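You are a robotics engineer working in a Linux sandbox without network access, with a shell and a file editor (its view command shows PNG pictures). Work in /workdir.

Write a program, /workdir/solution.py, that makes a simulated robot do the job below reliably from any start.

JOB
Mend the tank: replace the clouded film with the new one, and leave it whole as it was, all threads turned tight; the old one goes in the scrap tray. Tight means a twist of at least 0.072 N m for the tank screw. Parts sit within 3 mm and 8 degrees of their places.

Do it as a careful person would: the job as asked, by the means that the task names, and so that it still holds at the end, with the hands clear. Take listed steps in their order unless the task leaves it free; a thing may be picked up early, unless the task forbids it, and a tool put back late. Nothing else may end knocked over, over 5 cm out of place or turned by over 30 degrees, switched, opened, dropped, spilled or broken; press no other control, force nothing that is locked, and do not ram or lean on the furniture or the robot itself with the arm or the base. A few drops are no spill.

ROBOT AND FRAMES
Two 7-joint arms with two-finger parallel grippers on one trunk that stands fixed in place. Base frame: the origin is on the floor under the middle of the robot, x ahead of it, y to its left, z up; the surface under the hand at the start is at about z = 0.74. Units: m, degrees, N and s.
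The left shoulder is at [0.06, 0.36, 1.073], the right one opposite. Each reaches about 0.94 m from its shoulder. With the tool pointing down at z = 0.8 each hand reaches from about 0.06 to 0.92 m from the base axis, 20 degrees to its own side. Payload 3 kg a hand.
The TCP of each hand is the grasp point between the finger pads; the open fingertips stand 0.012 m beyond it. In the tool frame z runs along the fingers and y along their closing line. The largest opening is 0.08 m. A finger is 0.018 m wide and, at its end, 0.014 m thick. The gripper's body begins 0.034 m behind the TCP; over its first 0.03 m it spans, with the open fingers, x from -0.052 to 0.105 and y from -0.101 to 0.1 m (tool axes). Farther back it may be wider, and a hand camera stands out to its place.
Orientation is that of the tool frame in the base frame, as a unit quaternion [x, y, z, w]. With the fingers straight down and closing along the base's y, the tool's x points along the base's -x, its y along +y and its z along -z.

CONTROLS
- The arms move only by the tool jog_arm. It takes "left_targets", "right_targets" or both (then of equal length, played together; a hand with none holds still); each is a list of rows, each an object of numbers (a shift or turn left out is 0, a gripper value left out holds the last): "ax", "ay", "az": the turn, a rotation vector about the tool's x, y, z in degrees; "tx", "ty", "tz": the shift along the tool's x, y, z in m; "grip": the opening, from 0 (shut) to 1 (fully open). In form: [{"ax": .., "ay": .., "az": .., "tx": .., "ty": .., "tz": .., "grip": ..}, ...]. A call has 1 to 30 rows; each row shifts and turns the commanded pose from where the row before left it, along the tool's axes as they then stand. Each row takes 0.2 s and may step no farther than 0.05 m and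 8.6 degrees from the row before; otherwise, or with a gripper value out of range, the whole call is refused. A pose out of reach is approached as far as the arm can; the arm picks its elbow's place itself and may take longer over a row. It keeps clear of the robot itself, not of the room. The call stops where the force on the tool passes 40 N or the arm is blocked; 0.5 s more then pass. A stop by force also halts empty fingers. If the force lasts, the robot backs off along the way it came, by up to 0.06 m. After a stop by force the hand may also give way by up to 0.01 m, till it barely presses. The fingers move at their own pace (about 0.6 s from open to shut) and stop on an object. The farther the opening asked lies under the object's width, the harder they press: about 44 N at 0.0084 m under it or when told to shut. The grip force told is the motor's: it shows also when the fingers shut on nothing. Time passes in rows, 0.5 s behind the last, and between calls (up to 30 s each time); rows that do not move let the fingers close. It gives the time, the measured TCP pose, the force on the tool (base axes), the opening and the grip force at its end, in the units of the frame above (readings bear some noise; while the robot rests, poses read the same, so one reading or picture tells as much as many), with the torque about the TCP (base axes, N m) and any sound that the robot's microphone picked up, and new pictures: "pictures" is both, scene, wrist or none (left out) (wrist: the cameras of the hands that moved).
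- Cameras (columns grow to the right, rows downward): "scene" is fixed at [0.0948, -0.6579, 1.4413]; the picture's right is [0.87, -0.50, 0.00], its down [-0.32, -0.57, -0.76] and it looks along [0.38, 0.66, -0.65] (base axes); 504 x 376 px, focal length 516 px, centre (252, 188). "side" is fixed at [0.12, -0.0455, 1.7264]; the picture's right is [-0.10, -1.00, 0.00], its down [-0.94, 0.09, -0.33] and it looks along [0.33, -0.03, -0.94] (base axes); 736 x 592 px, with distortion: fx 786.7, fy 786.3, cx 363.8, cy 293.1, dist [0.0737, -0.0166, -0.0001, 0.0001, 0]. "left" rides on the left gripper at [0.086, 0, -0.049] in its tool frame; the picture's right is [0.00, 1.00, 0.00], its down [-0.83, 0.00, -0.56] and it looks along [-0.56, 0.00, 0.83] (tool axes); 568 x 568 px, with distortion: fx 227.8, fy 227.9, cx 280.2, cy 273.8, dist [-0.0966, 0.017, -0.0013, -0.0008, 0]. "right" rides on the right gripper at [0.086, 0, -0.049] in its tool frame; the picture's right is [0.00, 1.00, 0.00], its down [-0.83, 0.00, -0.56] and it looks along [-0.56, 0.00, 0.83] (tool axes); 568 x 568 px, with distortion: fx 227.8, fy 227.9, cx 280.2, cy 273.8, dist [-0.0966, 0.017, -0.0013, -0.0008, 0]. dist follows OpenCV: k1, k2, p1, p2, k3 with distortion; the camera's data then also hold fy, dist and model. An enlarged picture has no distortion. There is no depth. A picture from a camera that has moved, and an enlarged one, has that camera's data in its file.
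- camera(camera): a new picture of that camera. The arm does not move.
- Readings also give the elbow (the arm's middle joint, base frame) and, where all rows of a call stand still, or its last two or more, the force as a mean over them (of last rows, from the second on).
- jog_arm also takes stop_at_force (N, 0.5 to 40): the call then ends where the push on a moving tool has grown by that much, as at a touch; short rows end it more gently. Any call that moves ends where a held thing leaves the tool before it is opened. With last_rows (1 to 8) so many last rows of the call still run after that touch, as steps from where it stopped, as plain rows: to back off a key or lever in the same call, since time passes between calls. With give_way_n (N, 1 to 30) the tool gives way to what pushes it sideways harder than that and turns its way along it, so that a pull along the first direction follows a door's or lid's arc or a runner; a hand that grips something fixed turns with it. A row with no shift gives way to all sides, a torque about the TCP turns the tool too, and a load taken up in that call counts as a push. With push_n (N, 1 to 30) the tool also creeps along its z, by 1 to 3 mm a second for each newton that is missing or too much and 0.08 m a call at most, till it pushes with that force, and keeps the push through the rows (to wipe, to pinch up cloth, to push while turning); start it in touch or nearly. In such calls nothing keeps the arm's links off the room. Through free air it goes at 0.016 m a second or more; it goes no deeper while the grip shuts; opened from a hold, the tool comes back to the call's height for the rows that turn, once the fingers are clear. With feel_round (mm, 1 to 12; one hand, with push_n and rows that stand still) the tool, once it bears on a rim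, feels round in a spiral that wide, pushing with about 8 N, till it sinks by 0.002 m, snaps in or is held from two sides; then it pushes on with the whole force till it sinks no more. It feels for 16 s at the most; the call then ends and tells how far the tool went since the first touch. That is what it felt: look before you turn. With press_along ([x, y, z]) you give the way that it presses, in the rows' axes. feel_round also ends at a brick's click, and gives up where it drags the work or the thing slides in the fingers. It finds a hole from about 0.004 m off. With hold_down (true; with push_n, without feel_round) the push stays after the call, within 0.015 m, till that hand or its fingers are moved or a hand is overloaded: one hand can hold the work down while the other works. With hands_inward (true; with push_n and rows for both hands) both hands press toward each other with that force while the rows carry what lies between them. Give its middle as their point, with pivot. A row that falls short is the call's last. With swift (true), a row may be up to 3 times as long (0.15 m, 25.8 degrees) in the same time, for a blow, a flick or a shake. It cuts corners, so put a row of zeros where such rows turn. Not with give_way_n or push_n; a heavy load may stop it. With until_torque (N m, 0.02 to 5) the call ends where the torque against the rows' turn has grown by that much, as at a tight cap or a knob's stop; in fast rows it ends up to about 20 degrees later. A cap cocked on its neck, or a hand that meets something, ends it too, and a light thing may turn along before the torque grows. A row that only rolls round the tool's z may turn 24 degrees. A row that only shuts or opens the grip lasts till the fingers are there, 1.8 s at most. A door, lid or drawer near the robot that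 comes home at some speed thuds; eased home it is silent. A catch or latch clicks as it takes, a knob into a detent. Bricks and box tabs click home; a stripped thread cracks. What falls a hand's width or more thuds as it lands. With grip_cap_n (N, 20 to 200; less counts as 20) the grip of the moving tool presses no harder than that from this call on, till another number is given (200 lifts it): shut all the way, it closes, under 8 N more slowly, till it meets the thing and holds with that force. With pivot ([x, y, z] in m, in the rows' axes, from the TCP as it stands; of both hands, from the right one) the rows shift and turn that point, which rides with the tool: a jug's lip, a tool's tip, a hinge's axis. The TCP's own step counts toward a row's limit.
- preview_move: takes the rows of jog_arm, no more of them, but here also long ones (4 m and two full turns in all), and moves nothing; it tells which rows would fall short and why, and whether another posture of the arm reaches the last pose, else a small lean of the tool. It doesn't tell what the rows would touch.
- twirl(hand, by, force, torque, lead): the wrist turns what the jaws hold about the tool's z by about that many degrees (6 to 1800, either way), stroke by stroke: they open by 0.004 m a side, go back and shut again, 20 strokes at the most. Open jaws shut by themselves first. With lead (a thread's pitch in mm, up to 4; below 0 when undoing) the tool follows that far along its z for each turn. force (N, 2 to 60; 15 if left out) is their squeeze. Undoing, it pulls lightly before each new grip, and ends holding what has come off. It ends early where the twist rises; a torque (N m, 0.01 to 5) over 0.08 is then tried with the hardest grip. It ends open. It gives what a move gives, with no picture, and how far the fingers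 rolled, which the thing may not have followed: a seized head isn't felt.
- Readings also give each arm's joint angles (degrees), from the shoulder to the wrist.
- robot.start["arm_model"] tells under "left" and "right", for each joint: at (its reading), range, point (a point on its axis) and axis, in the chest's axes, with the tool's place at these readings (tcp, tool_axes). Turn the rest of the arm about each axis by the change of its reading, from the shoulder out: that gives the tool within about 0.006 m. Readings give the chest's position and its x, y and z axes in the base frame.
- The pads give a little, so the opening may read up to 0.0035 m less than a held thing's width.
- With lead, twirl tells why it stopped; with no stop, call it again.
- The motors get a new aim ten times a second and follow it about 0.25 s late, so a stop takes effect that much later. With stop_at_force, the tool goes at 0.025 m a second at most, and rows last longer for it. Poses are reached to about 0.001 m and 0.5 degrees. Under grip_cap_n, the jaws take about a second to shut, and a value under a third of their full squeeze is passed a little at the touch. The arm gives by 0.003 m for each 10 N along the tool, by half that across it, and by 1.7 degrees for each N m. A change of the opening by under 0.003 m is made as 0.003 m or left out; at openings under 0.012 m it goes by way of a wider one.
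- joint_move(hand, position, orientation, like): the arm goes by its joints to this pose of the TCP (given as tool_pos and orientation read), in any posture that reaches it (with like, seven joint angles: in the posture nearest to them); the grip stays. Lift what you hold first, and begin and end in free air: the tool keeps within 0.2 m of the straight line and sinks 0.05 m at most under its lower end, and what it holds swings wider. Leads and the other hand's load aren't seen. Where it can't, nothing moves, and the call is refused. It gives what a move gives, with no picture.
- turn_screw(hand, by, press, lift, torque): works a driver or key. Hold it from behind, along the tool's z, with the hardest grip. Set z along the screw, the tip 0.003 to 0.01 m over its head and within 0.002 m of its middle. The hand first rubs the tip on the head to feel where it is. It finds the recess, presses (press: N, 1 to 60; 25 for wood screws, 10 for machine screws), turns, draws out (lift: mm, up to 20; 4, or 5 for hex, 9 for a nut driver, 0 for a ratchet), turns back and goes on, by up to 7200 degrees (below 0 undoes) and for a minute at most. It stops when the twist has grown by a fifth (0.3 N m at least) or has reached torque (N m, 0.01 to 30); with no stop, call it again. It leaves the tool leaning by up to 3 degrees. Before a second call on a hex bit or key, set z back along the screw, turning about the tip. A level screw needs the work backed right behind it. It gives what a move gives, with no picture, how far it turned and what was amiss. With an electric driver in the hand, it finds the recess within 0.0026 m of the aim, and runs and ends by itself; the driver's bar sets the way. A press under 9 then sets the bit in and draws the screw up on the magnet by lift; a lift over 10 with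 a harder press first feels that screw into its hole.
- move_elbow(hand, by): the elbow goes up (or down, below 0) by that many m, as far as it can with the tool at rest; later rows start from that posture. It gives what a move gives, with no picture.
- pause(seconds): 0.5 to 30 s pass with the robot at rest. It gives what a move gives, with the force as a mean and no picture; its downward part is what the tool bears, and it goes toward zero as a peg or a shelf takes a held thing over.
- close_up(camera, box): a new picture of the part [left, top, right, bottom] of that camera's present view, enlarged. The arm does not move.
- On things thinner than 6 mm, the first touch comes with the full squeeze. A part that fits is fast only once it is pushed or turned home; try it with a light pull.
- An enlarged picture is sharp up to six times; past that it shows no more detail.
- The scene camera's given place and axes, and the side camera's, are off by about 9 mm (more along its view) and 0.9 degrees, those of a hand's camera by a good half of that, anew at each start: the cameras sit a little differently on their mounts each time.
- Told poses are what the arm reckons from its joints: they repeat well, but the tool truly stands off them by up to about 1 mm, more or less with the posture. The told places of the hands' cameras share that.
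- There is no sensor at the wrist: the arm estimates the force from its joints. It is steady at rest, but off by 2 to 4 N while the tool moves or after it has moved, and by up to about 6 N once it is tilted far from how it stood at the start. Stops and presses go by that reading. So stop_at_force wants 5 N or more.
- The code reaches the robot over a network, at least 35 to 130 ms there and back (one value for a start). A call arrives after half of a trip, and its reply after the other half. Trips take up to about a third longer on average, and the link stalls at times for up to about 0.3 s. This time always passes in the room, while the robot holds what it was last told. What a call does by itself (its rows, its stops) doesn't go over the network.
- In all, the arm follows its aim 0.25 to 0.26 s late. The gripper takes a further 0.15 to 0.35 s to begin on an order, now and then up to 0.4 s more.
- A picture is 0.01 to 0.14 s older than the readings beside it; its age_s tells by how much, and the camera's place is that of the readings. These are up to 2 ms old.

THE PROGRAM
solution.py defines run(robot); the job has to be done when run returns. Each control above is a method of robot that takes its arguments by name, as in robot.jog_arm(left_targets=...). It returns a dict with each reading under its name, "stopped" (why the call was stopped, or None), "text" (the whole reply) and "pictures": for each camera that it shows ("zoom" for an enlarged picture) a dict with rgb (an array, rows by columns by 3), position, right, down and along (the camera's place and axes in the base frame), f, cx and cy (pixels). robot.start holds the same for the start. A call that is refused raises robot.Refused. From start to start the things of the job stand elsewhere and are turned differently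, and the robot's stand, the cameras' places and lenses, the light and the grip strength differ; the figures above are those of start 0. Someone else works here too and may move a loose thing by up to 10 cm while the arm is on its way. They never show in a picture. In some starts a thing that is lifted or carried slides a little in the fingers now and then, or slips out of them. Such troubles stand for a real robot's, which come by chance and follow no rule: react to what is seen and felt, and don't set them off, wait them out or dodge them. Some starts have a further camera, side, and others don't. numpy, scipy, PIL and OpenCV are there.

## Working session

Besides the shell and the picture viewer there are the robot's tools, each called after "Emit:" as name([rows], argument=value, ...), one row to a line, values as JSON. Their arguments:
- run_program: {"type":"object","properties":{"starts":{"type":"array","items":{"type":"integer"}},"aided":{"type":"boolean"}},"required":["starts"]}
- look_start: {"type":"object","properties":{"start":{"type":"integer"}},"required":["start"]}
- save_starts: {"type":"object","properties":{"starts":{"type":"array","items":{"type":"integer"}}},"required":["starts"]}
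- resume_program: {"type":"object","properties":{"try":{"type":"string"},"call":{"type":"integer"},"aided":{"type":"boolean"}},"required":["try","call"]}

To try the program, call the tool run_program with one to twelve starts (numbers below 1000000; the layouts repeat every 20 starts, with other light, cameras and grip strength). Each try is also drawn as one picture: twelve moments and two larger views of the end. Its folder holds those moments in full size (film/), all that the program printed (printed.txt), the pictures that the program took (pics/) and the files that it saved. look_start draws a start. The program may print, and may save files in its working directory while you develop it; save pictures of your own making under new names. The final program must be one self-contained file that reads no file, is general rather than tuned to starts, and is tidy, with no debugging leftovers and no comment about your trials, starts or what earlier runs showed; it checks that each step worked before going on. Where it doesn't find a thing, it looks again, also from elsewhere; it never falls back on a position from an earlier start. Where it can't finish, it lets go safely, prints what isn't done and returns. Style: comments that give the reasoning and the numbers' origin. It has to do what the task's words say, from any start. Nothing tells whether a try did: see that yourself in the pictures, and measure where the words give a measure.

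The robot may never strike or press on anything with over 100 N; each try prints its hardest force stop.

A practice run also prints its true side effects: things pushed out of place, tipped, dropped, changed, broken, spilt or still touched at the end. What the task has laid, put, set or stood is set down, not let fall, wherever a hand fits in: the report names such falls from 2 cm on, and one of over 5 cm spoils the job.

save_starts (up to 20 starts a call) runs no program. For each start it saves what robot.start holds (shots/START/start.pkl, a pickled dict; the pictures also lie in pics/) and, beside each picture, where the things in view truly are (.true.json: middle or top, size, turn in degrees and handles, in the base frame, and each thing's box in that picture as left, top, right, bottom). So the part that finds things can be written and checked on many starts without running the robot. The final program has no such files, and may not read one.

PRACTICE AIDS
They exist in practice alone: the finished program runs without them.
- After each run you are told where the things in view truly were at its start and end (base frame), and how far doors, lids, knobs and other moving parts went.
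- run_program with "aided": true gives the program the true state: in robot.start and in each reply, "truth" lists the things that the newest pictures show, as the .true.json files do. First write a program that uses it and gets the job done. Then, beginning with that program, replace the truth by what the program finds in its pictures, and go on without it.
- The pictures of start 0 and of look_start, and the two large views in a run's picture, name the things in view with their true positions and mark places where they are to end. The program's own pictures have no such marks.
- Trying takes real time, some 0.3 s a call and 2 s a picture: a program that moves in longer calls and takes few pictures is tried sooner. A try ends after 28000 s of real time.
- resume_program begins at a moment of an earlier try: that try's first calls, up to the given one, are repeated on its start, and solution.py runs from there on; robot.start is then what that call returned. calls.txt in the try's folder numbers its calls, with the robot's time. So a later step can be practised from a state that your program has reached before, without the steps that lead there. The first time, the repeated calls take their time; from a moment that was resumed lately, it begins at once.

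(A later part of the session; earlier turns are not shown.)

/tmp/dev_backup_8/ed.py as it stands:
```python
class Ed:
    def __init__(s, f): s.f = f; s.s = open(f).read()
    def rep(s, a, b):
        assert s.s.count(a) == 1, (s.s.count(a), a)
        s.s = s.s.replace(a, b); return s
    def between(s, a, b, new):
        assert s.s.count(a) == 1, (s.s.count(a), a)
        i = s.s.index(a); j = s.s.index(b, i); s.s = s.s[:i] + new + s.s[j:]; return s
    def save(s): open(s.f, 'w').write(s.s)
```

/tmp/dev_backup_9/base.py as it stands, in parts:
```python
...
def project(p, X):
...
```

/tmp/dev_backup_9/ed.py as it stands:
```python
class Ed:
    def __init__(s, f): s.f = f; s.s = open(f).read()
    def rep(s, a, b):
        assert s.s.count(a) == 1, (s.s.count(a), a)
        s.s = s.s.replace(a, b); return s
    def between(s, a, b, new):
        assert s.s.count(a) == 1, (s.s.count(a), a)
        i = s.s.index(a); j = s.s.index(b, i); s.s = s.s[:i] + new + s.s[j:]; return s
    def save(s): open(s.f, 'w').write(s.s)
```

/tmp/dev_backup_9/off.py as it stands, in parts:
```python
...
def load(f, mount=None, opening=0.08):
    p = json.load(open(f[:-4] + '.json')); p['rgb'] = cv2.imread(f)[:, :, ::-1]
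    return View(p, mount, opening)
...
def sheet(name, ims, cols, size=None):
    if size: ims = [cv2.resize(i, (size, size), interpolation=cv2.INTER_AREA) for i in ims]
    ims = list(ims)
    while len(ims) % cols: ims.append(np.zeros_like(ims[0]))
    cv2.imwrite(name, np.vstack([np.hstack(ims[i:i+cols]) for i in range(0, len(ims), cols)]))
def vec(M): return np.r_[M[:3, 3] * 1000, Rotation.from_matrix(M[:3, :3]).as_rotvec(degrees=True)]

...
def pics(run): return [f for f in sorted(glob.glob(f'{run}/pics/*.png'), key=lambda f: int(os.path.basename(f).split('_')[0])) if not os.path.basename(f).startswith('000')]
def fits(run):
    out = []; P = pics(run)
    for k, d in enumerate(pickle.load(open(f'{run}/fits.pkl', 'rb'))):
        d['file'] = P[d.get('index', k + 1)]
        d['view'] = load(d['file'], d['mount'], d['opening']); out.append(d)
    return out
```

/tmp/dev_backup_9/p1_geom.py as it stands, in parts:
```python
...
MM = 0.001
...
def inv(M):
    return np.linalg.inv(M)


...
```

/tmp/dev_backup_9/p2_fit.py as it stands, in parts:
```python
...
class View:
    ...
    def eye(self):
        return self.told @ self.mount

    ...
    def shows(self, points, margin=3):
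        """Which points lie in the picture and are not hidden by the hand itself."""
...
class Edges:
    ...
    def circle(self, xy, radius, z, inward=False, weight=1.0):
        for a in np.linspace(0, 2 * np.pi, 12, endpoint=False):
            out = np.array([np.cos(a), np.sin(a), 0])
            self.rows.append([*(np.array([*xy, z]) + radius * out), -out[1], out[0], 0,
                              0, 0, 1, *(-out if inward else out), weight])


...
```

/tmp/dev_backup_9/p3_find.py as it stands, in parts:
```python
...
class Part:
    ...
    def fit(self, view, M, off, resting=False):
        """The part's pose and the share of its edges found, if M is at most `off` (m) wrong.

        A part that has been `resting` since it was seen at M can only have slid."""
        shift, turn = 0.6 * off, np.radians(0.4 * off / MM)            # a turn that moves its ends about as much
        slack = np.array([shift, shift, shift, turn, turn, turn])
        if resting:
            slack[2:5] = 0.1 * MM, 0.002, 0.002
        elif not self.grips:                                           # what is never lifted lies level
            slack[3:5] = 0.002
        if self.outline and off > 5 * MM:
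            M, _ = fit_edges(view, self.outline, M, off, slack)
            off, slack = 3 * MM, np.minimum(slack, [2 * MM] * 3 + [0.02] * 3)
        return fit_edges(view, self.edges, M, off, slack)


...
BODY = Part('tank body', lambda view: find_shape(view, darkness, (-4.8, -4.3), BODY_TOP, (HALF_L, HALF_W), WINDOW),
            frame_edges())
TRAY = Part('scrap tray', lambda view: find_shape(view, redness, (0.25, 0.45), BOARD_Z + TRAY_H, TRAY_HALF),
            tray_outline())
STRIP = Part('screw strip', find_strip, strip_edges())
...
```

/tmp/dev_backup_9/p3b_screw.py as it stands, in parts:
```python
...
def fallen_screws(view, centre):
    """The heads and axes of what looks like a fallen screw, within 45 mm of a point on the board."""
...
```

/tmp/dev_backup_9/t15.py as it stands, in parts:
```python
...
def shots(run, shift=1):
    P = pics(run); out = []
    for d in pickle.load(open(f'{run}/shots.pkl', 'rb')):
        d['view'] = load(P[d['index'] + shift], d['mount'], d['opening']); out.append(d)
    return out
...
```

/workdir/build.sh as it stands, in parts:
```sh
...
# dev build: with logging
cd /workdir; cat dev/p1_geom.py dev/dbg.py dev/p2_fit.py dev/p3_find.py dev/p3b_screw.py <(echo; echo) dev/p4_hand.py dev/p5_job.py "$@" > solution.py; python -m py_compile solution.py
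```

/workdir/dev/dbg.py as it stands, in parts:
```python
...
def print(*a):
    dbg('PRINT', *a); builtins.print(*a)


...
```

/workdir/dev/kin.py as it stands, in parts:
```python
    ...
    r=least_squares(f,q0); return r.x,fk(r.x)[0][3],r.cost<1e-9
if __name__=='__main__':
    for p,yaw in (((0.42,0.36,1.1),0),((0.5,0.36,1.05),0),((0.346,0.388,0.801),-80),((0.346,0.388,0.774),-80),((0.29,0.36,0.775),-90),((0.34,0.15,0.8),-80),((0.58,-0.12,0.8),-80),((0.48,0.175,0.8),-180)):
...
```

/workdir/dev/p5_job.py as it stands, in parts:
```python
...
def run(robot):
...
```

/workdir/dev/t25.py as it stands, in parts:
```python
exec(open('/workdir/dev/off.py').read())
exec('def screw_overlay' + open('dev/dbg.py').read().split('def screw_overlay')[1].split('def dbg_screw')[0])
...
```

View /workdir/v/a.png

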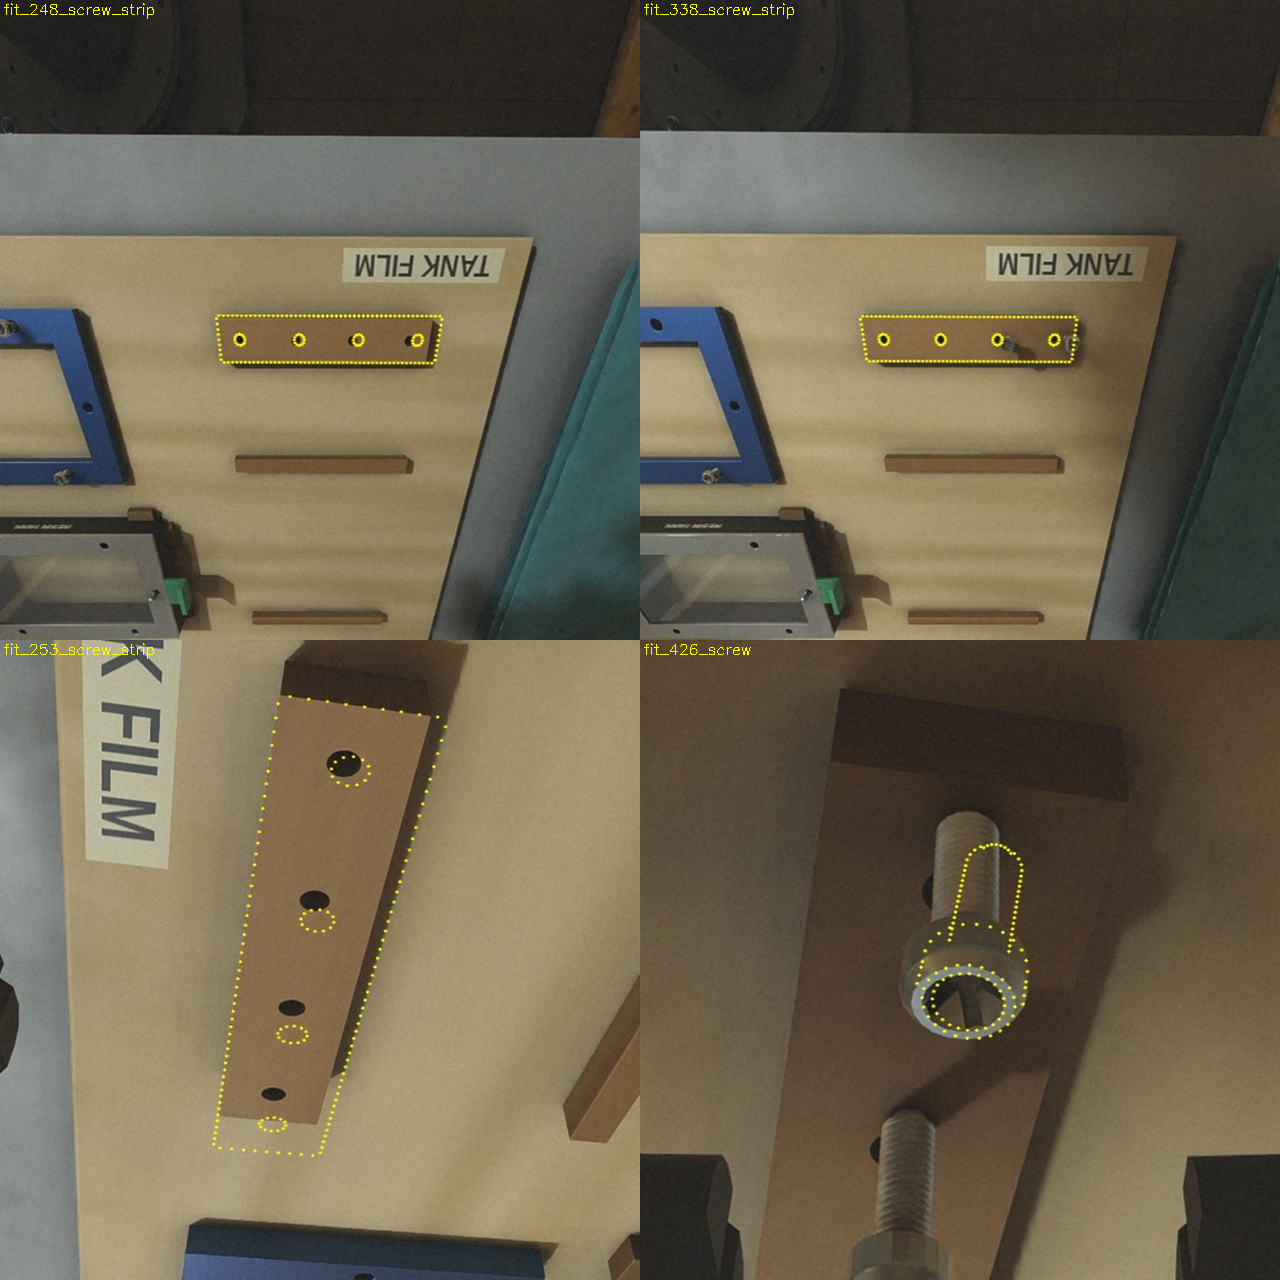

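```bash
cd /workdir && cat dev/off.py dev/base.py | head -70; head -40 dev/t26.py; ls runs/*/fits.pkl | wc -l; grep -a -h "fit screw_strip" runs/04[5-9]*/log.txt runs/05*/log.txt | awk '{print $6}' | sort | uniq -c | tr '\n' ' '
```

```text
import json, glob, sys, time, os
for f in ('p1_geom','p2_fit','p3_find','p3b_screw'):
    if os.path.exists(f'/workdir/dev/{f}.py'): exec(open(f'/workdir/dev/{f}.py').read())
np.set_printoptions(precision=2, suppress=True, linewidth=200)
def load(f, mount=None, opening=0.08):
    p = json.load(open(f[:-4] + '.json')); p['rgb'] = cv2.imread(f)[:, :, ::-1]
    return View(p, mount, opening)
def truths(s):
    th = {}
    for f in glob.glob(f'/workdir/shots/{s % 20}/pics/*.true.json'):
        for t in json.load(open(f))['things']:
            if 'centre' in t: th[t['name']] = t
    return th
def draw(v, model, M, k=1):
    im = cv2.resize(np.ascontiguousarray(v.rgb[:, :, ::-1].astype(np.uint8)), None, fx=k, fy=k, interpolation=cv2.INTER_CUBIC)
    rows = np.array(model.rows); P = carry(M, rows[:, :3])
    sight = carry(inv(M), v.eye[:3, 3]) - rows[:, :3]
    f1, f2 = (sight * rows[:, 6:9]).sum(1) > 0, (sight * rows[:, 9:12]).sum(1) > 0
    use = ((f1 != f2) if model.hue else (f1 | f2)) & v.shows(P)
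    for u in (v.project(P[use]) + .5) * k - .5: cv2.circle(im, tuple(np.round(u * 16).astype(int)), 12, (0, 255, 255), -1, cv2.LINE_AA, 4)
    return im
def sheet(name, ims, cols, size=None):
    if size: ims = [cv2.resize(i, (size, size), interpolation=cv2.INTER_AREA) for i in ims]
    ims = list(ims)
    while len(ims) % cols: ims.append(np.zeros_like(ims[0]))
    cv2.imwrite(name, np.vstack([np.hstack(ims[i:i+cols]) for i in range(0, len(ims), cols)]))
def vec(M): return np.r_[M[:3, 3] * 1000, Rotation.from_matrix(M[:3, :3]).as_rotvec(degrees=True)]

import pickle
def pics(run): return [f for f in sorted(glob.glob(f'{run}/pics/*.png'), key=lambda f: int(os.path.basename(f).split('_')[0])) if not os.path.basename(f).startswith('000')]
def fits(run):
    out = []; P = pics(run)
    for k, d in enumerate(pickle.load(open(f'{run}/fits.pkl', 'rb'))):
        d['file'] = P[d.get('index', k + 1)]
        d['view'] = load(d['file'], d['mount'], d['opening']); out.append(d)
    return out
import numpy as np, cv2, pickle, json
from scipy.spatial.transform import Rotation as Rot

DOWN = np.diag([-1.0, 1.0, -1.0])

def rz(deg): return Rot.from_euler('z', deg, degrees=True).as_matrix()
def ry(deg): return Rot.from_euler('y', deg, degrees=True).as_matrix()
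def rx(deg): return Rot.from_euler('x', deg, degrees=True).as_matrix()

class Bot:
    def __init__(s, robot):
        s.r = robot; s.last = robot.start; s.n = 0
        s.aim = {h: (s.pos(h), s.rot(h)) for h in ('left', 'right')}
    def sync(s, h): s.aim[h] = (s.pos(h), s.rot(h))
    def call(s, name, **kw):
        out = getattr(s.r, name)(**kw)
        if 'left_tool_pos' in out: s.last = out
        return out
    def pos(s, h): return np.array(s.last[h + '_tool_pos'], float)
    def rot(s, h): return Rot.from_quat(s.last[h + '_orientation']).as_matrix()
    def force(s, h): return np.array(s.last[h + '_wrist_force'], float)
    def rows(s, h, p, R=None, step=0.045, turn=8.0, grip=None, p0=None, R0=None):
        p0 = s.pos(h) if p0 is None else p0
        R0 = s.rot(h) if R0 is None else R0
        R = R0 if R is None else R
        d = np.asarray(p, float) - p0
        rv = Rot.from_matrix(R0.T @ R).as_rotvec(degrees=True)
        n = int(max(1, np.ceil(np.linalg.norm(d) / step), np.ceil(np.linalg.norm(rv) / turn)))
        rows = []
        for i in range(n):
            Ri = R0 @ Rot.from_rotvec(rv * i / n, degrees=True).as_matrix()
            t = Ri.T @ d / n
            row = dict(zip(('tx','ty','tz','ax','ay','az'), map(float, [*t, *(rv / n)])))
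            if grip is not None: row['grip'] = grip
import re,sys,glob,numpy as np
from scipy.spatial.transform import Rotation as Ro
R=[]
for f in sorted(glob.glob('runs/04[1256]_*/log.txt')):
    tr=[]; at=None; first=True
    for l in open(f):
        m=re.search(r' l \d+ .*at \[([^]]*)\] yaw (-?\d+)',l)
        if m: at=np.array(m.group(1).split(),float); yaw=float(m.group(2))
        if 'truth' in l:
            tr=[(np.array(a.split(','),float)*1000,float(t)) for a,t in re.findall(r'tanksc,\[([^]]*)\],[-\d.]+,(\d+)',l)]; call=l.split()[0]
        m=re.search(r'SCREW score ([\d.]+) head \[([^]]*)\] axis \[([^]]*)\] held \[([^]]*)\]',l)
        if 'HOLE' in l: first=True
        if m and first and l.split()[0]==call and tr:
            first=False
            head,axis,held=[np.array(m.group(k).split(),float) for k in (2,3,4)]
            mid=head+7.65*axis
            c,t=min(tr,key=lambda c:np.linalg.norm(c[0]-mid))
            if t>20 or np.linalg.norm(c-mid)>6: continue
            T=Ro.from_euler('z',yaw,degrees=True).as_matrix()@np.diag([-1,1,-1.])
            e=(mid-c)@T
            R.append((f[5:-8],*e,*held[:3]))
import collections
A=np.array([r[1:] for r in R]); names=np.array([r[0] for r in R]); print(len(A),'mean err',A[:,:3].mean(0).round(2),'sd',A[:,:3].std(0).round(2),'held mean',A[:,3:].mean(0).round(2),'sd',A[:,3:].std(0).round(2))
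for w in (0,.25,.5,.75,1):
    dz=w*(8.4-A[:,5]); ex=A[:,0]-1.44*dz; ez=A[:,2]+dz
    print(w,'x mean %.2f sd %.2f max %.1f'%(ex.mean(),ex.std(),np.abs(ex-ex.mean()).max()),' z mean %.2f sd %.2f max %.1f'%(ez.mean(),ez.std(),np.abs(ez-ez.mean()).max()))
116
      1 0.60       3 0.61       1 0.63       1 0.66       1 0.67       1 0.68       2 0.70       2 0.77       4 0.78       1 0.79       3 0.80       6 0.81       7 0.82       7 0.83       9 0.84       9 0.85       9 0.86       9 0.87      11 0.88      16 0.89      17 0.90      10 0.91      17 0.92      16 0.93      16 0.94      23 0.95      11 0.96       6 0.97       8 0.98      18 0.99      33 1.00 
```

```bash
cd /workdir && python - <<'E'
import sys; sys.path.insert(0,'dev')
from ed import Ed
e = Ed('dev/p3_find.py')
e.rep("""        elif not self.grips:                                           # what is never lifted lies level
            slack[3:5] = 0.002
""", """        elif not self.grips:                # what is never lifted keeps its height, lest a shadow pass for its edge
            slack[2:5] = 0.7 * MM, 0.002, 0.002
""")
e.save()
E
cat > dev/t27.py <<'E'
exec(open('/workdir/dev/off.py').read())
from multiprocessing import Pool
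parts = {p.name.replace(' ', '_'): p for p in (BODY, TRAY, STRIP)}
def work(run):
    out = []
    try:
        P = pics(run); F = pickle.load(open(f'{run}/fits.pkl', 'rb'))
    except Exception as e: return out
    for d in F:
        if d['model'] not in parts or 'index' not in d: continue
        part = parts[d['model']]
        try: v = load(P[d['index']], d['mount'], d['opening'])
        except Exception: continue
        far = v.tool[2, 3] > 0.9
        if not far and part is STRIP: continue
        M, share = part.fit(v, d['M'], 14 * MM if far else 5 * MM)
        out.append((run[-12:], d['call'], d['model'], far, d['share'], share, d['found'][2, 3] * 1000, M[2, 3] * 1000, *(vec(inv(d['found']) @ M)[[0, 1, 5]])))
    return out
if __name__ == '__main__':
    runs = sorted(glob.glob('/workdir/runs/03[3-9]_*') + glob.glob('/workdir/runs/04*') + glob.glob('/workdir/runs/05*'))
    with Pool(8) as p: R = [r for o in p.map(work, runs) for r in o]
    for name in parts:
        for far in (True, False):
            S = [r for r in R if r[2] == name and r[3] == far]
            if not S: continue
            A = np.array([r[4:] for r in S])
            print(name, 'far' if far else 'near', len(S), 'share old min %.2f new min %.2f' % (A[:, 0].min(), A[:, 1].min()), 'z old', np.percentile(A[:, 2], (0, 10, 50, 90, 100)), 'new', np.percentile(A[:, 3], (0, 10, 50, 90, 100)), 'shift max', np.abs(A[:, 4:]).max(0))
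            for r in S:
                if abs(r[6] - r[7]) > 1.2 or r[5] < 0.78: print('    ', r[:2], np.array(r[4:]))
E
nproc; time python dev/t27.py
```

```text
2
tank_body near 71 share old min 0.86 new min 0.86 z old [774.04 774.3  775.09 775.99 776.94] new [774.04 774.31 775.09 775.98 776.93] shift max [0.01 0.02 0.01]
scrap_tray far 132 share old min 1.00 new min 1.00 z old [770.18 770.6  771.26 771.73 772.4 ] new [770.18 770.6  771.26 771.72 772.39] shift max [0.02 0.03 0.  ]
screw_strip far 69 share old min 0.82 new min 0.93 z old [757.86 758.48 759.11 759.85 770.94] new [757.94 758.38 759.08 759.58 759.92] shift max [3.13 2.04 0.03]
     ('054_start147', 248) [  0.84   0.98 770.94 759.92  -2.08  -1.99   0.03]
     ('054_start147', 312) [  0.83   0.95 770.62 758.99  -3.07  -1.94   0.01]
     ('054_start147', 320) [  0.83   0.96 770.21 758.64  -2.96  -1.93  -0.01]
     ('054_start147', 328) [  0.82   0.95 770.87 758.9   -3.13  -2.04  -0.01]
     ('054_start150', 229) [  0.85   0.99 769.41 758.37  -2.23  -1.92   0.02]
real	0m24.842s
user	0m45.501s
sys	0m2.719s
```

```bash
cd /workdir && ./L 054_start147 440 500 200 | sed -E 's/J7.*//; s/err \[[^]]*\]//; s/M \[[^]]*\]//; s/paint.*//' | cut -c1-170 | head -70; grep -a MEASURED runs/054_start147/log.txt | cut -c1-150; cat dev/p3b_screw.py
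```

```text
[440 756] fit screw_strip share 0.92 pose [346.62 339.42 759.34] head 89.90 tilt 0.18 moved [0.22 0.01 -0.04 0.02 -0.04 -0.] 
[442 758] HOLE score -0.05 off [-0.28 1.44 5.81] axis [-0.04 -0.07 -1.]
[443 760] l 1 at [346.3 390.5 801.5] yaw -80  F [3.4 -2. 0.1]  open 79.8/0 
[444 763] l 14 at [392.1 287.9 869.5] yaw 0  F [0.7 0.2 0.1]  open 79.8/0 
[446 764] FREE score 0.17 shine 0.76 head [348.1 288.11 763.82] axis [0.02 0.02 -1.]
[446 764] FREE score 0.16 shine 0.86 head [344.54 288.82 776.78] axis [-0.14 -0.09 0.99]
[446 764] FREE score 0.15 shine 0.93 head [351.66 326.23 750.49] axis [-0.14 -0.24 0.96]
[446 764] FREE score 0.16 shine 0.87 head [344.12 320.46 777.12] axis [-0.15 -0.25 0.96]
[447 767] l 3 at [416.4 288. 869.9] yaw -0  F [1.7 -1.2 0.]  open 79.8/0 
[450 769] l 4 at [399.3 357.8 870.] yaw -0  F [3.2 -0.8 1.2]  open 79.8/0 
[452 770] FREE score 0.13 shine 0.72 head [348.47 321.05 761.67] axis [0.2 -0.04 -0.98]
[452 770] FREE score 0.15 shine 0.80 head [345.02 324.86 773.96] axis [-0.13 0.12 0.98]
[452 770] FREE score 0.26 shine 0.23 head [309.2 360.75 749.71] axis [-0.03 1. -0.1]
[452 770] FREE score 0.26 shine 0.76 head [308.55 361.69 781.14] axis [0.28 -0.01 0.96]
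[453 773] l 3 at [399.9 362.3 869.8] yaw -0  F [2.4 -2.1 0.4]  open 79.8/0 
[455 774] FREE score 0.27 shine 0.71 head [308.11 362.66 782.24] axis [0.32 0.02 0.95]
[456 778] l 15 at [400.4 362.1 870.4] yaw -100  F [2.5 -1.7 0.6]  open 79.8/0 
[458 779] FREE score 0.20 shine 0.76 head [306.73 361.37 749.75] axis [0.75 0.33 0.58]
[458 779] MEASURED 2 [306.73 361.82 750.1] [1. 0.03 -0.09] miss 0.36 length 6.6
[458 779] FREE score 0.13 shine 0.61 head [350.2 360.86 752.12] axis [0.04 -0.15 0.99]
[458 779] FREE score 0.18 shine 0.80 head [344.89 360.79 787.39] axis [0.04 0.1 -0.99]
[459 784] l 15 at [400.2 360.4 869.7] yaw 0  F [2.9 -2.3 1.9]  open 79.8/0 
[461 785] FREE score 0.16 shine 0.70 head [345.82 360.86 783.5] axis [0.04 0.11 -0.99]
[462 789] l 15 at [400.5 360.9 870.6] yaw -100  F [2.3 -1. -0.4]  open 79.8/0 
[464 790] FREE score 0.44 shine 0.82 head [347.15 361.19 776.48] axis [0.01 -0.02 -1.]
[464 790] MEASURED 2 [347.25 360.95 776.42] [0.04 0.1 -0.99] miss 0.24 length 15.2
[465 792] l 1 at [400.5 360.9 870.6] yaw -100  F [2.5 -1. -0.3]  open 18.0/0 
[466 793] l 5 at [346.9 360.7 799.6] yaw -90  F [1.3 0. 0.9]  open 18.0/0 
[467 796] l 8 {stop_at_force: 8} at [346.6 360.7 785.2] yaw -90  F [2.6 -2.1 2.3]  open 18.0/0 
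[468 797] l 1 at [346.7 360.7 785.2] yaw -90  F [2.7 -2.1 2.2]  open 7.8/27 
[469 799] l 8 {stop_at_force: 15} at [347.3 360.8 828.4] yaw -90  F [2.7 -1.4 0.2]  open 7.8/25 
[470 802] l 12 at [483.7 175.3 816.8] yaw -80  F [1.7 -1.2 2.1]  open 7.8/26 
[472 803] truth [(tanksc,[0.483,0.176,0.8],-99.0,3)]
[472 803] SCREW score 0.57 head [484.24 175.38 808.4] axis [-0.05 -0.01 -1.] held [0.33 0.01 9.2 2.91 -0.23 0.01]
[473 805] l 4 {stop_at_force: 20} at [483.7 175. 810.2] yaw -80  F [1. -1.4 0.9]  open 7.8/26 
[473 805] TAP (0, 0, 0) aim 3.0 got 2.71
[475 806] truth [(tanksc,[0.484,0.176,0.793],-99.0,0)]
[475 806] SCREW score 0.54 head [484.99 174.65 801.01] axis [-0. -0.02 -1.] held [-0.21 0.01 9.55 3.32 -0.95 0.03]
[476 808] l 3 {stop_at_force: 20} at [483.6 174.6 806.6] yaw -80  F [2.2 -1.4 1.6]  open 7.8/26 
[476 808] TAP (0, 0, 0) aim 6.0 got 6.31
[477 809] l 5 {stop_at_force: 20} at [483.1 174.6 800.1] yaw -80  F [0.3 -1. 4.4]  open 7.8/26 
[477 809] TAP (0, 0, 0) aim 13.4 got 12.81
[478 811] l 1 at [483.1 174.6 800.1] yaw -80  F [1.6 -1.3 0.7]  open 14.8/0 
[479 812] l 1 at [483.7 175.3 828.2] yaw -80  F [3.3 -1.8 0.2]  open 14.8/0 
[481 813] truth [(film,[0.53,0.126,0.783],90.0,0),(tanksc,[0.483,0.176,0.784],-98.0,0)]
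[481 813] HOLE score 0.34 off [0.51 -0.09 6.18] axis [0.05 0. -1.]
[482 815] l 6 at [578.1 76. 828.8] yaw -80  F [2.2 -1.4 -0.7]  open 14.8/0 
[484 816] fit clamp_ring share 1.00 pose [531.18 125.86 786.51] head 90.12 tilt 0.33 moved [0.24 -0.39 -0.12 -0.15 0.08 -0.03] 
[486 818] HOLE score -0.02 off [-0.33 1.2 4.93] axis [-0.27 0.13 -0.95]
[487 821] l 12 at [346.3 356.1 801.8] yaw -80  F [2. -1. 1.6]  open 14.8/0 
[489 822] fit screw_strip share 0.95 pose [346.49 339.18 759.27] head 89.88 tilt 0.17 moved [-0.24 0.13 -0.06 0.02 0. -0.02] 
[491 823] HOLE score -0.05 off [0.98 1.99 5.47] axis [-0.06 0.04 -1.]
[492 825] l 1 at [346.6 356. 801.7] yaw -80  F [2.1 -0.9 1.5]  open 79.8/0 
[493 828] l 14 at [483.7 174. 869.4] yaw 0  F [1.7 -1.9 1.4]  open 79.8/0 
[495 829] FREE score 0.16 shine 0.48 head [484.85 135.79 751.65] axis [0.04 -0.99 -0.16]
[495 829] FREE score 0.19 shine 0.25 head [468.17 144.05 782.55] axis [0.17 -0.92 -0.35]
[495 829] FREE score 0.18 shine 0.93 head [502.58 173.37 765.41] axis [0.16 0.02 -0.99]
[495 829] FREE score 0.22 shine 0.91 head [484.76 174.42 792.18] axis [0.26 -0.01 -0.97]
[495 829] FREE score 0.07 shine -0.03 head [483.17 220.01 754.17] axis [-0.03 -0.06 1.]
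[495 829] FREE score 0.06 shine 0.22 head [460.57 207.08 780.22] axis [0.01 0.07 1.]
[496 833] l 4 at [551.2 175. 870.1] yaw 0  F [0.3 -0.6 -1.2]  open 79.8/0 
[498 834] FREE score 0.14 shine 0.29 head [549.13 202.16 751.06] axis [0.02 1. 0.05]
[498 834] FREE score 0.15 shine 0.29 head [534.11 197.87 782.05] axis [0.04 1. 0.06]
[499 836] l 5 at [483. 244.3 870.5] yaw -0  F [0.2 -1. 0.1]  open 79.8/0 
[458 779] MEASURED 2 [306.73 361.82 750.1 ] [ 1.    0.03 -0.09] miss 0.36 length 6.6
[464 790] MEASURED 2 [347.25 360.95 776.42] [ 0.04  0.1  -0.99] miss 0.24 length 15.2
[586 948] MEASURED 2 [311.56 359.96 756.7 ] [-0.77 -0.17  0.61] miss 0.36 length 3.6


# ---------------------------------------------------------------------------
# Seeing a screw.  Its frame has the origin in the middle of the head, and z toward the tip.
# ---------------------------------------------------------------------------
def screw_outline():
    """Points of a screw's outline: depth along its axis, radius, angle from the side that faces
    the camera, whether on a rim, which end has to face the camera (1 head, -1 tip), and weight."""
    rows = []
    for degrees in range(-172, 180, 15):
        angle, away = np.radians(degrees), abs(degrees)
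        rows.append((-2 * MM, 3.62 * MM, angle, 1, away > 90, 1))              # the head's top
        rows.append((-2 * MM, 2.82 * MM, angle, 1, 1, 1))                      # its recess
        rows.append((SCREW_TIP, 1.55 * MM, angle, 1, -(away > 60), 0.7))       # the stub at the tip
        if away < 135:
            rows.append((2.35 * MM, 4.2 * MM, angle, 1, -(away > 90), 0.7))    # the head's foot
        if 35 < away < 90:
            rows.append((15.9 * MM, 2.47 * MM, angle, 1, 0, 1))                # the thread's end
    for angle in (-np.pi / 2, np.pi / 2):
        rows += [(d * MM, 4.2 * MM, angle, 0, 0, 0.7) for d in (-1, 0, 1, 1.7)]
        rows += [(d * MM, 2.47 * MM, angle, 0, 0, 1) for d in np.arange(5, 15.6, 0.75)]
        rows += [(d * MM, 2.47 * MM, angle, 0, 0, -1) for d in np.arange(18, 21.1, 0.75)]      # no edge goes on here
    return np.array(rows, float)


SCREW_OUTLINE = screw_outline()


def unit(v):
    return v / np.linalg.norm(v, axis=-1, keepdims=True)


def sample(image, pixels):
    return cv2.remap(image, pixels.astype(np.float32), None, cv2.INTER_LINEAR)


def edge_tensor(view, point, blur):
    """A picture's squared colour gradients xx, xy and yy, after a blur that measures `blur` (m) at the point."""
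    blur *= view.focal[0] / np.linalg.norm(point - view.eye[:3, 3])
    root = np.sqrt(view.rgb + 4)
    grey = root.mean(-1, keepdims=True)
    image = cv2.GaussianBlur(grey + 2 * (root - grey), (0, 0), blur)
    gy, gx = np.multiply(np.gradient(image, axis=(0, 1)), blur, dtype=np.float32)
    return np.dstack([(gx * gx).sum(-1), (gx * gy).sum(-1), (gy * gy).sum(-1)])


def edge_along(tensor, tx, ty):
    """From -0.2 where no edge runs along the direction, to 0.8 where a strong one does."""
    xx, xy, yy = np.moveaxis(tensor, -1, 0)
    across = np.maximum(xx * ty * ty - 2 * xy * tx * ty + yy * tx * tx, 0)
    edge = np.maximum(np.sqrt(across) - np.sqrt(np.maximum(xx + yy - across, 0)), 0)
    return edge / (edge + 0.35) - 0.2


def screw_scores(view, tensor, heads, axes, length=np.inf):
    """How well screws at these places and with these axes match the picture's edges.

    Only `length` of a screw is looked for, from the middle of its head on."""
    depth, radius, angle, rim, end, weight = SCREW_OUTLINE[SCREW_OUTLINE[:, 0] < length].T
    sight = unit(view.eye[:3, 3] - heads)
    side = unit(np.cross(axes, sight) + 1e-9)
    frame = np.stack([axes, np.cross(side, axes), side], 1)
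    points = heads[:, None] + np.column_stack([depth, radius * np.cos(angle), radius * np.sin(angle)]) @ frame
    along = np.column_stack([1 - rim, -rim * np.sin(angle), rim * np.cos(angle)]) @ frame
    u = view.project(points)
    tangent = np.moveaxis(unit(view.project(points + 0.1 * MM * along) - u + 1e-9), -1, 0)
    edge = edge_along(sample(tensor, u), *tangent)
    head_on = -(axes * sight).sum(1)[:, None]
    shown = (end == 0) | (end * head_on > 0.1)
    # The head hides those points of the shank whose line of sight passes through its foot.
    slant = np.sqrt(1 - np.clip(head_on, 0.05, 1) ** 2) / np.clip(head_on, 0.05, 1)
    passes = np.hypot(radius * np.cos(angle) + (depth - 2.35 * MM) * slant, radius * np.sin(angle))
    shown &= (depth < 3 * MM) | (passes > 4.4 * MM)
    return (edge * shown) @ weight / 100


def fit_screw(view, heads, axes, slack, length=np.inf):
    """The screw that best matches a close-up, from many guesses: its head, axis and score.

    Every round tries random changes and drops the worse half of the guesses.  The distance
    from the camera shows only in the screw's size; `slack` (m) is how far off it may be."""
    random = np.random.default_rng(0)
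    middle, eye = heads.mean(0), view.eye[:3, 3]
    distance, sight = np.linalg.norm(middle - eye), unit(middle - eye)
    rounds = (1, 1), (1, 6), (1, 12), (0.8, 25), (0.6, 50), (0.45, 100), (0.3, 150), (0.2, 150), (0.1, 150)
    for stride, tries in rounds:
        tensor = edge_tensor(view, middle, (0.08 + 0.25 * stride) * MM)
        noise = stride * random.normal(size=(len(heads), tries, 7))
        noise[:, 0] = 0
        heads = (heads[:, None] + 0.35 * MM * noise[..., :3] + 1.5 * MM * noise[..., 6:] * sight).reshape(-1, 3)
        axes = unit(axes[:, None] + np.radians(3) * noise[..., 3:6]).reshape(-1, 3)
        scores = screw_scores(view, tensor, heads, axes, length)
        merit = (scores - 0.004 * ((np.linalg.norm(heads - eye, axis=1) - distance) / slack) ** 2).reshape(-1, tries)
        best = merit.argmax(1) + tries * np.arange(len(merit))
        best = best[np.argsort(-merit.max(1))[:max(len(merit) // 2, 4)]]
        heads, axes, score = heads[best], axes[best], scores[best[0]]
    return heads[0], axes[0], score


def held_screw(view):
    """The pose in the hand of a screw held by its head, which can swing about the closing line; or None."""
    x, swing = (a.ravel() for a in np.meshgrid(np.arange(-6, 6.1, 0.75) * MM, np.radians(np.arange(-100, 101, 8))))
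    heads = carry(view.tool, np.column_stack([x, 0 * x, 0 * x + HEAD_IN_HAND]))
    axes = np.column_stack([np.sin(swing), 0 * x, np.cos(swing)]) @ view.tool[:3, :3].T
    head, axis, score = fit_screw(view, heads, axes, 1.5 * MM)
    x, y, z = axis @ view.tool[:3, :3]
    held = pose(carry(inv(view.tool), head), Rotation.from_euler('xy', (-np.arcsin(y), np.arctan2(x, z))).as_matrix())
    dbg_screw(view, head, axis, score, held)  #DBG
    return held if score > 0.25 else None                  # true fits score 0.35 to 0.65


def square(half, step):
    """Level offsets on a grid."""
    steps = np.arange(-half, half + step / 2, step)
    return np.stack(np.meshgrid(steps, steps, [0.0]), -1).reshape(-1, 3)


def at_height(view, points, z):
    """The points that look the same from the camera, but lie at height z."""
    eye = view.eye[:3, 3]
    return eye + (points - eye) * ((z - eye[2]) / (points[..., 2] - eye[2]))[..., None]


def standing_screw(view, mouth, depth):
    """The head of a screw that stands in a hole, its tip `depth` under the mouth; or None.

    It may lean, which takes its head up to 3 mm aside."""
    proud = SCREW_TIP - depth
    heads = mouth + (0, 0, proud) + square(3 * MM, 0.6 * MM)
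    head, axis, score = fit_screw(view, heads, unit(mouth - (0, 0, depth) - heads), 1.5 * MM, proud - 1 * MM)
    dbg_screw(view, head, axis, score, mouth=mouth)  #DBG
    head = at_height(view, head, mouth[2] + proud)
    # A head scores 0.25 to 0.45.  The bare hole's rim can pass for its recess, but 5 mm or more aside.
    return head if score > 0.16 and np.linalg.norm((head - mouth)[:2]) < 4 * MM else None


def glitter_map(view, point):
    """From 0 to 1: where fine detail fills a patch 2.5 mm wide, as on threaded metal but not at a plain edge."""
    scale = view.focal[0] / np.linalg.norm(point - view.eye[:3, 3]) * MM
    detail = np.hypot(*np.gradient(cv2.GaussianBlur(np.sqrt(view.rgb.mean(-1) + 4), (0, 0), 0.17 * scale))) * scale
    detail = cv2.medianBlur(np.clip(100 * detail, 0, 255).astype(np.uint8), 2 * int(1.25 * scale) + 1)
    grain = np.median(detail)
    return np.clip((detail - 1.5 * grain) / 60, 0, 1).astype(np.float32)


def glitter_scores(view, glitter, heads, axes):
    """How much more screws at these places would glitter, both in head and in shank, than what is around them."""
    sight = unit(view.eye[:3, 3] - heads)
    side = unit(np.cross(axes, sight) + 1e-9)
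    frame = np.stack([axes, side, np.cross(sight, side)], 1)       # the last is the axis as the picture shows it

    def mean(places):
        return sample(glitter, view.project(heads[:, None] + np.array(places) * MM @ frame)).mean(1)
    head = mean([(0, s, a) for s in (-3.2, 3.2) for a in (-1, 0, 1)] + [(0, s, -2) for s in (-1.5, 1.5)])
    shank = mean([(d, s, 0) for d in (5, 8, 11, 14, 16) for s in (-1.2, 1.2)])
    around = mean([(d, s, 0) for d in (0, 5, 10, 15) for s in (-7.5, 7.5)]
                  + [(d, s, a) for d, a in ((0, -7.5), (17, 5.5)) for s in (-3, -1, 1, 3)])
    head = np.where((axes * sight).sum(1) > 0.6, shank, head)      # the underside of a head is dull
    return np.sqrt(head * shank) - around


def free_screw(view, glitter, heads, axes):
    """The best fit from these guesses of a screw that shows whole: its merit, head and axis; or None."""
    best = np.argsort(-glitter_scores(view, glitter, heads, axes))[:300]
    head, axis, score = fit_screw(view, heads[best], axes[best], 5 * MM)
    shine = glitter_scores(view, glitter, head[None], axis[None])[0]
    dbg_free(view, head, axis, score, shine)  #DBG
    # Screws shine with 0.55 to 1.  Lettering and pins may pass too; their height gives them away later.
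    return (2 * score + shine, head, axis) if shine > max(0.5, 0.76 - score) and score > 0.1 else None


def fallen_screws(view, centre):
    """The heads and axes of what looks like a fallen screw, within 45 mm of a point on the board."""
    glitter = glitter_map(view, centre)
    points = centre + square(45 * MM, CELL).reshape(31, 31, 3)
    blur = 3 * MM * view.focal[0] / np.linalg.norm(centre - view.eye[:3, 3])
    shine = sample(cv2.GaussianBlur(glitter, (0, 0), blur), view.project(points))
    # A screw lies on its head's rim and its tip, which makes it slope by 9 degrees; or it stands on either end.
    ways = np.array([rot('z', turn) @ rot('y', 9)[:, 0] for turn in range(0, 360, 12)] + [(0, 0, -1), (0, 0, 1)])
    heights = np.r_[[4.4 * MM] * 30, SCREW_TIP, 2 * MM]
    for spot in points[(shine == cv2.dilate(shine, np.ones((7, 7)))) & (shine > 0.4)]:
        fits = []
        for floor in (BOARD_Z, BODY_TOP + FILM_H):
            middles = at_height(view, spot + square(9 * MM, 0.75 * MM)[:, None], floor + heights + 5 * MM * ways[:, 2])
            heads = (middles - 5 * MM * ways).reshape(-1, 3)
            fits.append(free_screw(view, glitter, heads, np.tile(ways, (len(middles), 1))))
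        if any(fits):
            yield max(filter(None, fits), key=lambda fit: fit[0])[1:]


def meeting_point(eyes, points):
    """Where lines of sight through these points come nearest together, and how far the worst one misses."""
    across = np.array([np.eye(3) - np.outer(ray, ray) for ray in unit(np.subtract(points, eyes))])
    pulls = np.einsum('nij,nj->ni', across, eyes)
    point = np.linalg.solve(across.sum(0), pulls.sum(0))
    return point, np.linalg.norm(across @ point - pulls, axis=1).max()
```

```bash
cd /workdir && cat > dev/t28.py <<'E'
exec(open('/workdir/dev/off.py').read())
def dbg_free(view, head, axis, score, shine): print('      FREE %.2f %.2f' % (score, shine), head * 1000, axis)
run = '/workdir/runs/054_start147'; P = pics(run); ims = []
for d in pickle.load(open(run + '/shots.pkl', 'rb')):
    if d['tag'] == 'tile' and np.abs(d['centre'][:2] - (0.319, 0.426)).max() < 0.05:
        v = load(P[d['index']], d['mount'], d['opening']); print(d['call'], d['centre'], v.tool[:3, 3], v.eye[:3, 3], v.shows(np.array([[0.319, 0.426, 0.752]])))
        print(list(fallen_screws(v, d['centre'])))
        im = v.rgb[:, :, ::-1].astype(np.uint8).copy(); cv2.circle(im, tuple(v.project(np.array([0.319, 0.426, 0.752])).astype(int)), 60, (0, 255, 255)); ims.append(im)
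sheet('/workdir/v/a.png', ims[:6], 3, 450)
E
python dev/t28.py
```

```text
682 [0.34 0.38 0.75] [0.4  0.38 0.87] [0.31 0.39 0.92] [ True]
      FREE 0.19 0.36 [309.12 360.01 755.79] [-0.01  0.97 -0.26]
      FREE 0.23 0.19 [310.52 363.75 777.16] [-0.03  0.97 -0.26]
      FREE 0.09 0.42 [318.12 433.1  752.45] [ 0.22 -0.96 -0.15]
      FREE 0.06 0.42 [317.61 420.57 782.02] [-0.09 -0.02  1.  ]
[]
718 [0.27 0.38 0.75] [0.4  0.38 0.87] [0.31 0.39 0.92] [ True]
      FREE 0.19 0.41 [308.85 358.84 748.75] [-0.01  0.96 -0.26]
      FREE 0.22 0.35 [310.69 379.27 777.13] [-0.03 -1.   -0.04]
      FREE 0.16 0.27 [309.81 405.09 755.68] [0.03 1.   0.01]
      FREE 0.17 0.29 [311.87 404.42 778.34] [ 0.1  -0.08  0.99]
      FREE 0.06 0.42 [318.11 433.09 753.02] [ 0.22 -0.96 -0.15]
      FREE 0.14 0.09 [312.75 419.41 782.34] [-0.04 -0.99 -0.11]
[]
799 [0.34 0.45 0.75] [0.39 0.45 0.87] [0.3  0.46 0.92] [ True]
      FREE 0.16 0.34 [318.07 433.18 754.36] [ 0.21 -0.96 -0.18]
      FREE 0.12 0.45 [315.77 435.73 777.06] [0.03 0.2  0.98]
[]
802 [0.27 0.45 0.75] [0.39 0.45 0.87] [0.3  0.46 0.92] [ True]
      FREE 0.08 0.27 [307.55 412.88 754.96] [-0.04 -1.   -0.07]
      FREE 0.15 0.16 [308.68 417.84 781.94] [ 0.01  0.99 -0.15]
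      FREE 0.15 0.47 [317.98 433.14 754.2 ] [ 0.21 -0.96 -0.16]
      FREE 0.10 0.41 [314.91 436.56 780.53] [0.03 0.15 0.99]
[]
808 [0.31 0.42 0.75] [0.4  0.42 0.87] [0.4  0.5  0.92] [ True]
      FREE 0.07 0.71 [312.57 379.6  754.39] [-0.15 -0.99  0.05]
      FREE 0.12 0.54 [328.17 392.41 784.2 ] [-0.1   0.93 -0.34]
      FREE 0.06 0.46 [309.73 416.63 751.02] [ 0.19 -0.98 -0.03]
      FREE 0.11 0.27 [327.26 425.63 781.36] [-0.18  0.93 -0.32]
      FREE 0.07 0.39 [316.08 430.88 748.99] [ 0.28 -0.94 -0.21]
      FREE 0.07 0.44 [326.14 440.58 779.44] [ 0.05 -0.99  0.14]
[]
```

View /workdir/v/a.png

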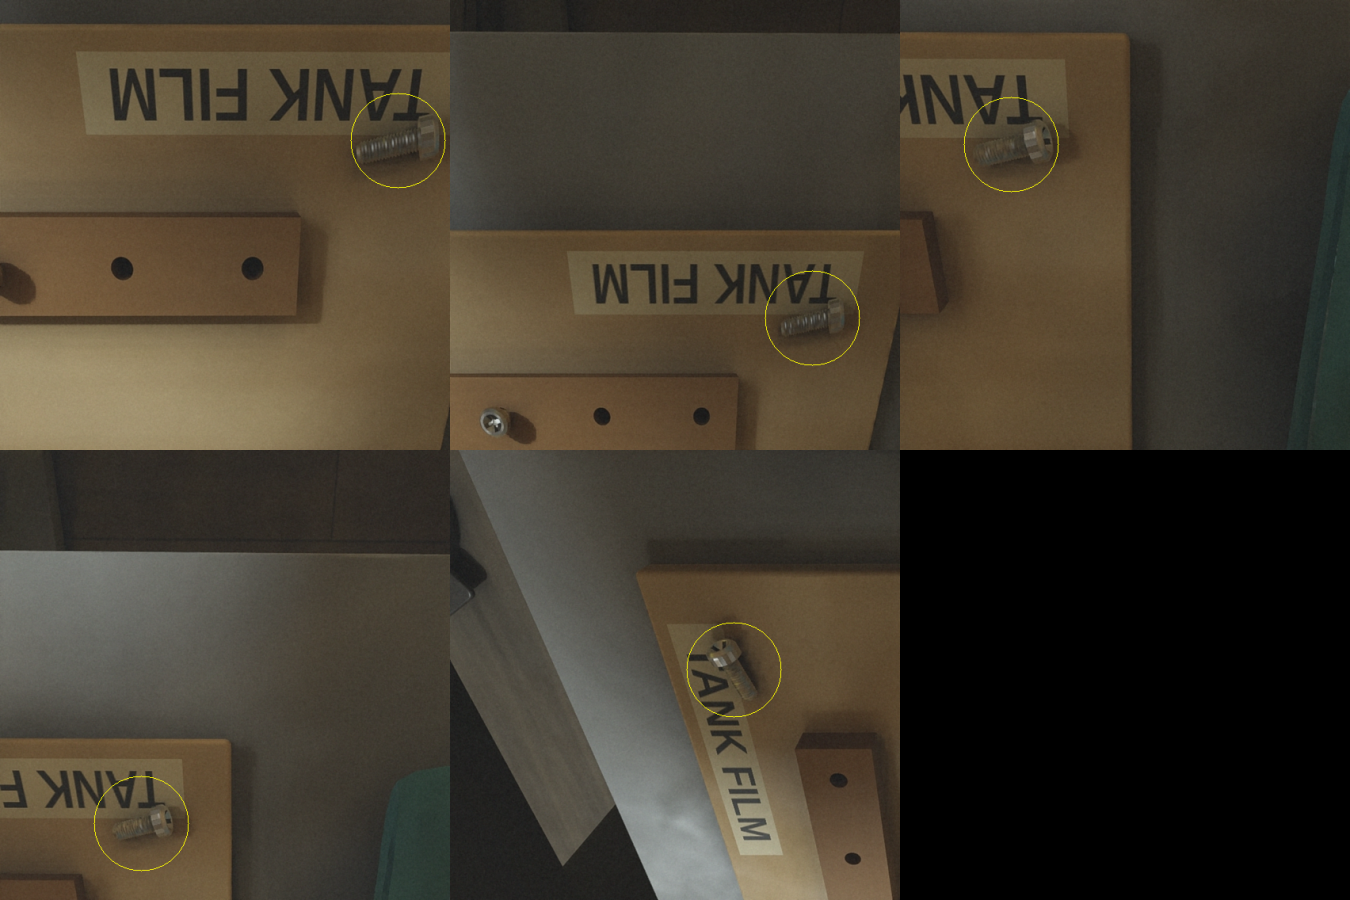

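```bash
cd /workdir && grep -l "shots.pkl" dev/t*.py; cat $(grep -l "shots.pkl" dev/t2[0-6].py | tail -1); ls runs/*/shots.pkl | wc -l
```

```text
dev/t15.py
dev/t21.py
dev/t24.py
dev/t25.py
dev/t28.py
exec(open('/workdir/dev/off.py').read())
exec('def screw_overlay' + open('dev/dbg.py').read().split('def screw_overlay')[1].split('def dbg_screw')[0])
from multiprocessing import Pool
LOG = []
def dbg_free(view, head, axis, score, shine): LOG.append((score, shine, head, axis))
def items(run):
    P = pics(run); D = [d for d in pickle.load(open(f'{run}/shots.pkl', 'rb')) if d['tag'] in ('tile', 'side')]
    def mid(d): return d['centre'] if d['tag'] == 'tile' else d['ray'].mean(0)
    def miss(s):
        out = []
        for d in D[:6]:
            if d['index'] + s >= len(P): return 1e9
            v = load(P[d['index'] + s], d['mount'], d['opening']); out.append(np.linalg.norm(v.project(mid(d)) - 284))
        return np.mean(out)
    s = min((0, 1), key=miss)
    for d in D: d['file'] = P[d['index'] + s]; d['run'] = run[5:]
    return D
def lying(d, v):
    out = []
    for t in d['truth']:
        c = np.array(t['centre'])
        if t['tilt'] > 45 and (np.abs(v.project(c) - 284) < 250).all():
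            if d['tag'] == 'tile' and np.abs(at_height(v, c, d['centre'][2]) - d['centre'])[:2].max() > 0.04: continue
            if d['tag'] == 'side' and np.linalg.norm(d['ray'] - c, axis=1).min() > 0.014: continue
            out.append(c)
    return out
def fit(d, v):
    LOG.clear()
    if d['tag'] == 'tile': return list(fallen_screws(v, d['centre']))
    ray, ways = d['ray'], d['ways']
    f = free_screw(v, glitter_map(v, ray[len(ray) // 4]), np.repeat(ray, len(ways), 0), np.tile(ways, (len(ray), 1)))
    return [f[1:]] if f else []
def work(d):
    v = load(d['file'], d['mount'], d['opening']); T = lying(d, v)
    if not T and MODE == 'true': return []
    if T and MODE == 'false': return []
    out = fit(d, v); res = []
    if MODE == 'false':
        T = [h + 7 * MM * a for h, a in out if not any(np.linalg.norm(at_height(v, h + 7 * MM * a, t['centre'][2]) - t['centre']) < 0.009 for t in d['truth'])]
    for c in T:
        near = lambda h, a: np.linalg.norm(v.project(h + 7.6 * MM * a) - v.project(c))
        ok = [o for o in out if near(*o) < 45]
        L = [l for l in LOG if near(l[2], l[3]) < 45]
        if ok: L = [l for l in L if l[2] is ok[0][0] or np.allclose(l[2], ok[0][0])] or L
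        l = max(L, key=lambda l: 2 * l[0] + l[1]) if L else None
        im = screw_overlay(v, l[2], l[3]) if l else np.ascontiguousarray(v.rgb[:, :, ::-1].astype(np.uint8))
        k = v.focal[0] / np.linalg.norm(c - v.eye[:3, 3]) * 0.032
        im = cv2.resize(cv2.getRectSubPix(im, (int(k), int(k)), tuple(map(float, v.project(c)))), (180, 180), interpolation=cv2.INTER_AREA)
        cv2.putText(im, '%s %s%d' % (d['run'][:3], d['tag'][0], d['call']), (2, 12), 0, 0.42, (255, 255, 255), 1)
        if l: cv2.putText(im, '%.2f %.2f z%.1f' % (l[0], l[1], l[3][2]), (2, 175), 0, 0.45, (0, 255, 0) if ok else (0, 0, 255), 1)
        res.append(im)
    return res
MODE = sys.argv[1]
if len(sys.argv) > 3: exec(open(sys.argv[3]).read())
D = sum((items(r) for r in ('runs/046_start115', 'runs/042_start56', 'runs/041_start48', 'runs/037_start30', 'runs/036_start30', 'runs/035_start30', 'runs/034_start30', 'runs/033_start25')), [])
if MODE == 'false': D = [d for d in D if d['tag'] == 'tile' and d['run'][:3] in ('046', '037', '041', '033')]
else: D = [d for d in D if d['tag'] == 'tile' or 'ray' in d]
with Pool(2) as p: ims = sum(p.map(work, D, 4), [])
print(len(D), len(ims)); sheet(sys.argv[2], ims[:66], 11)
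16
```

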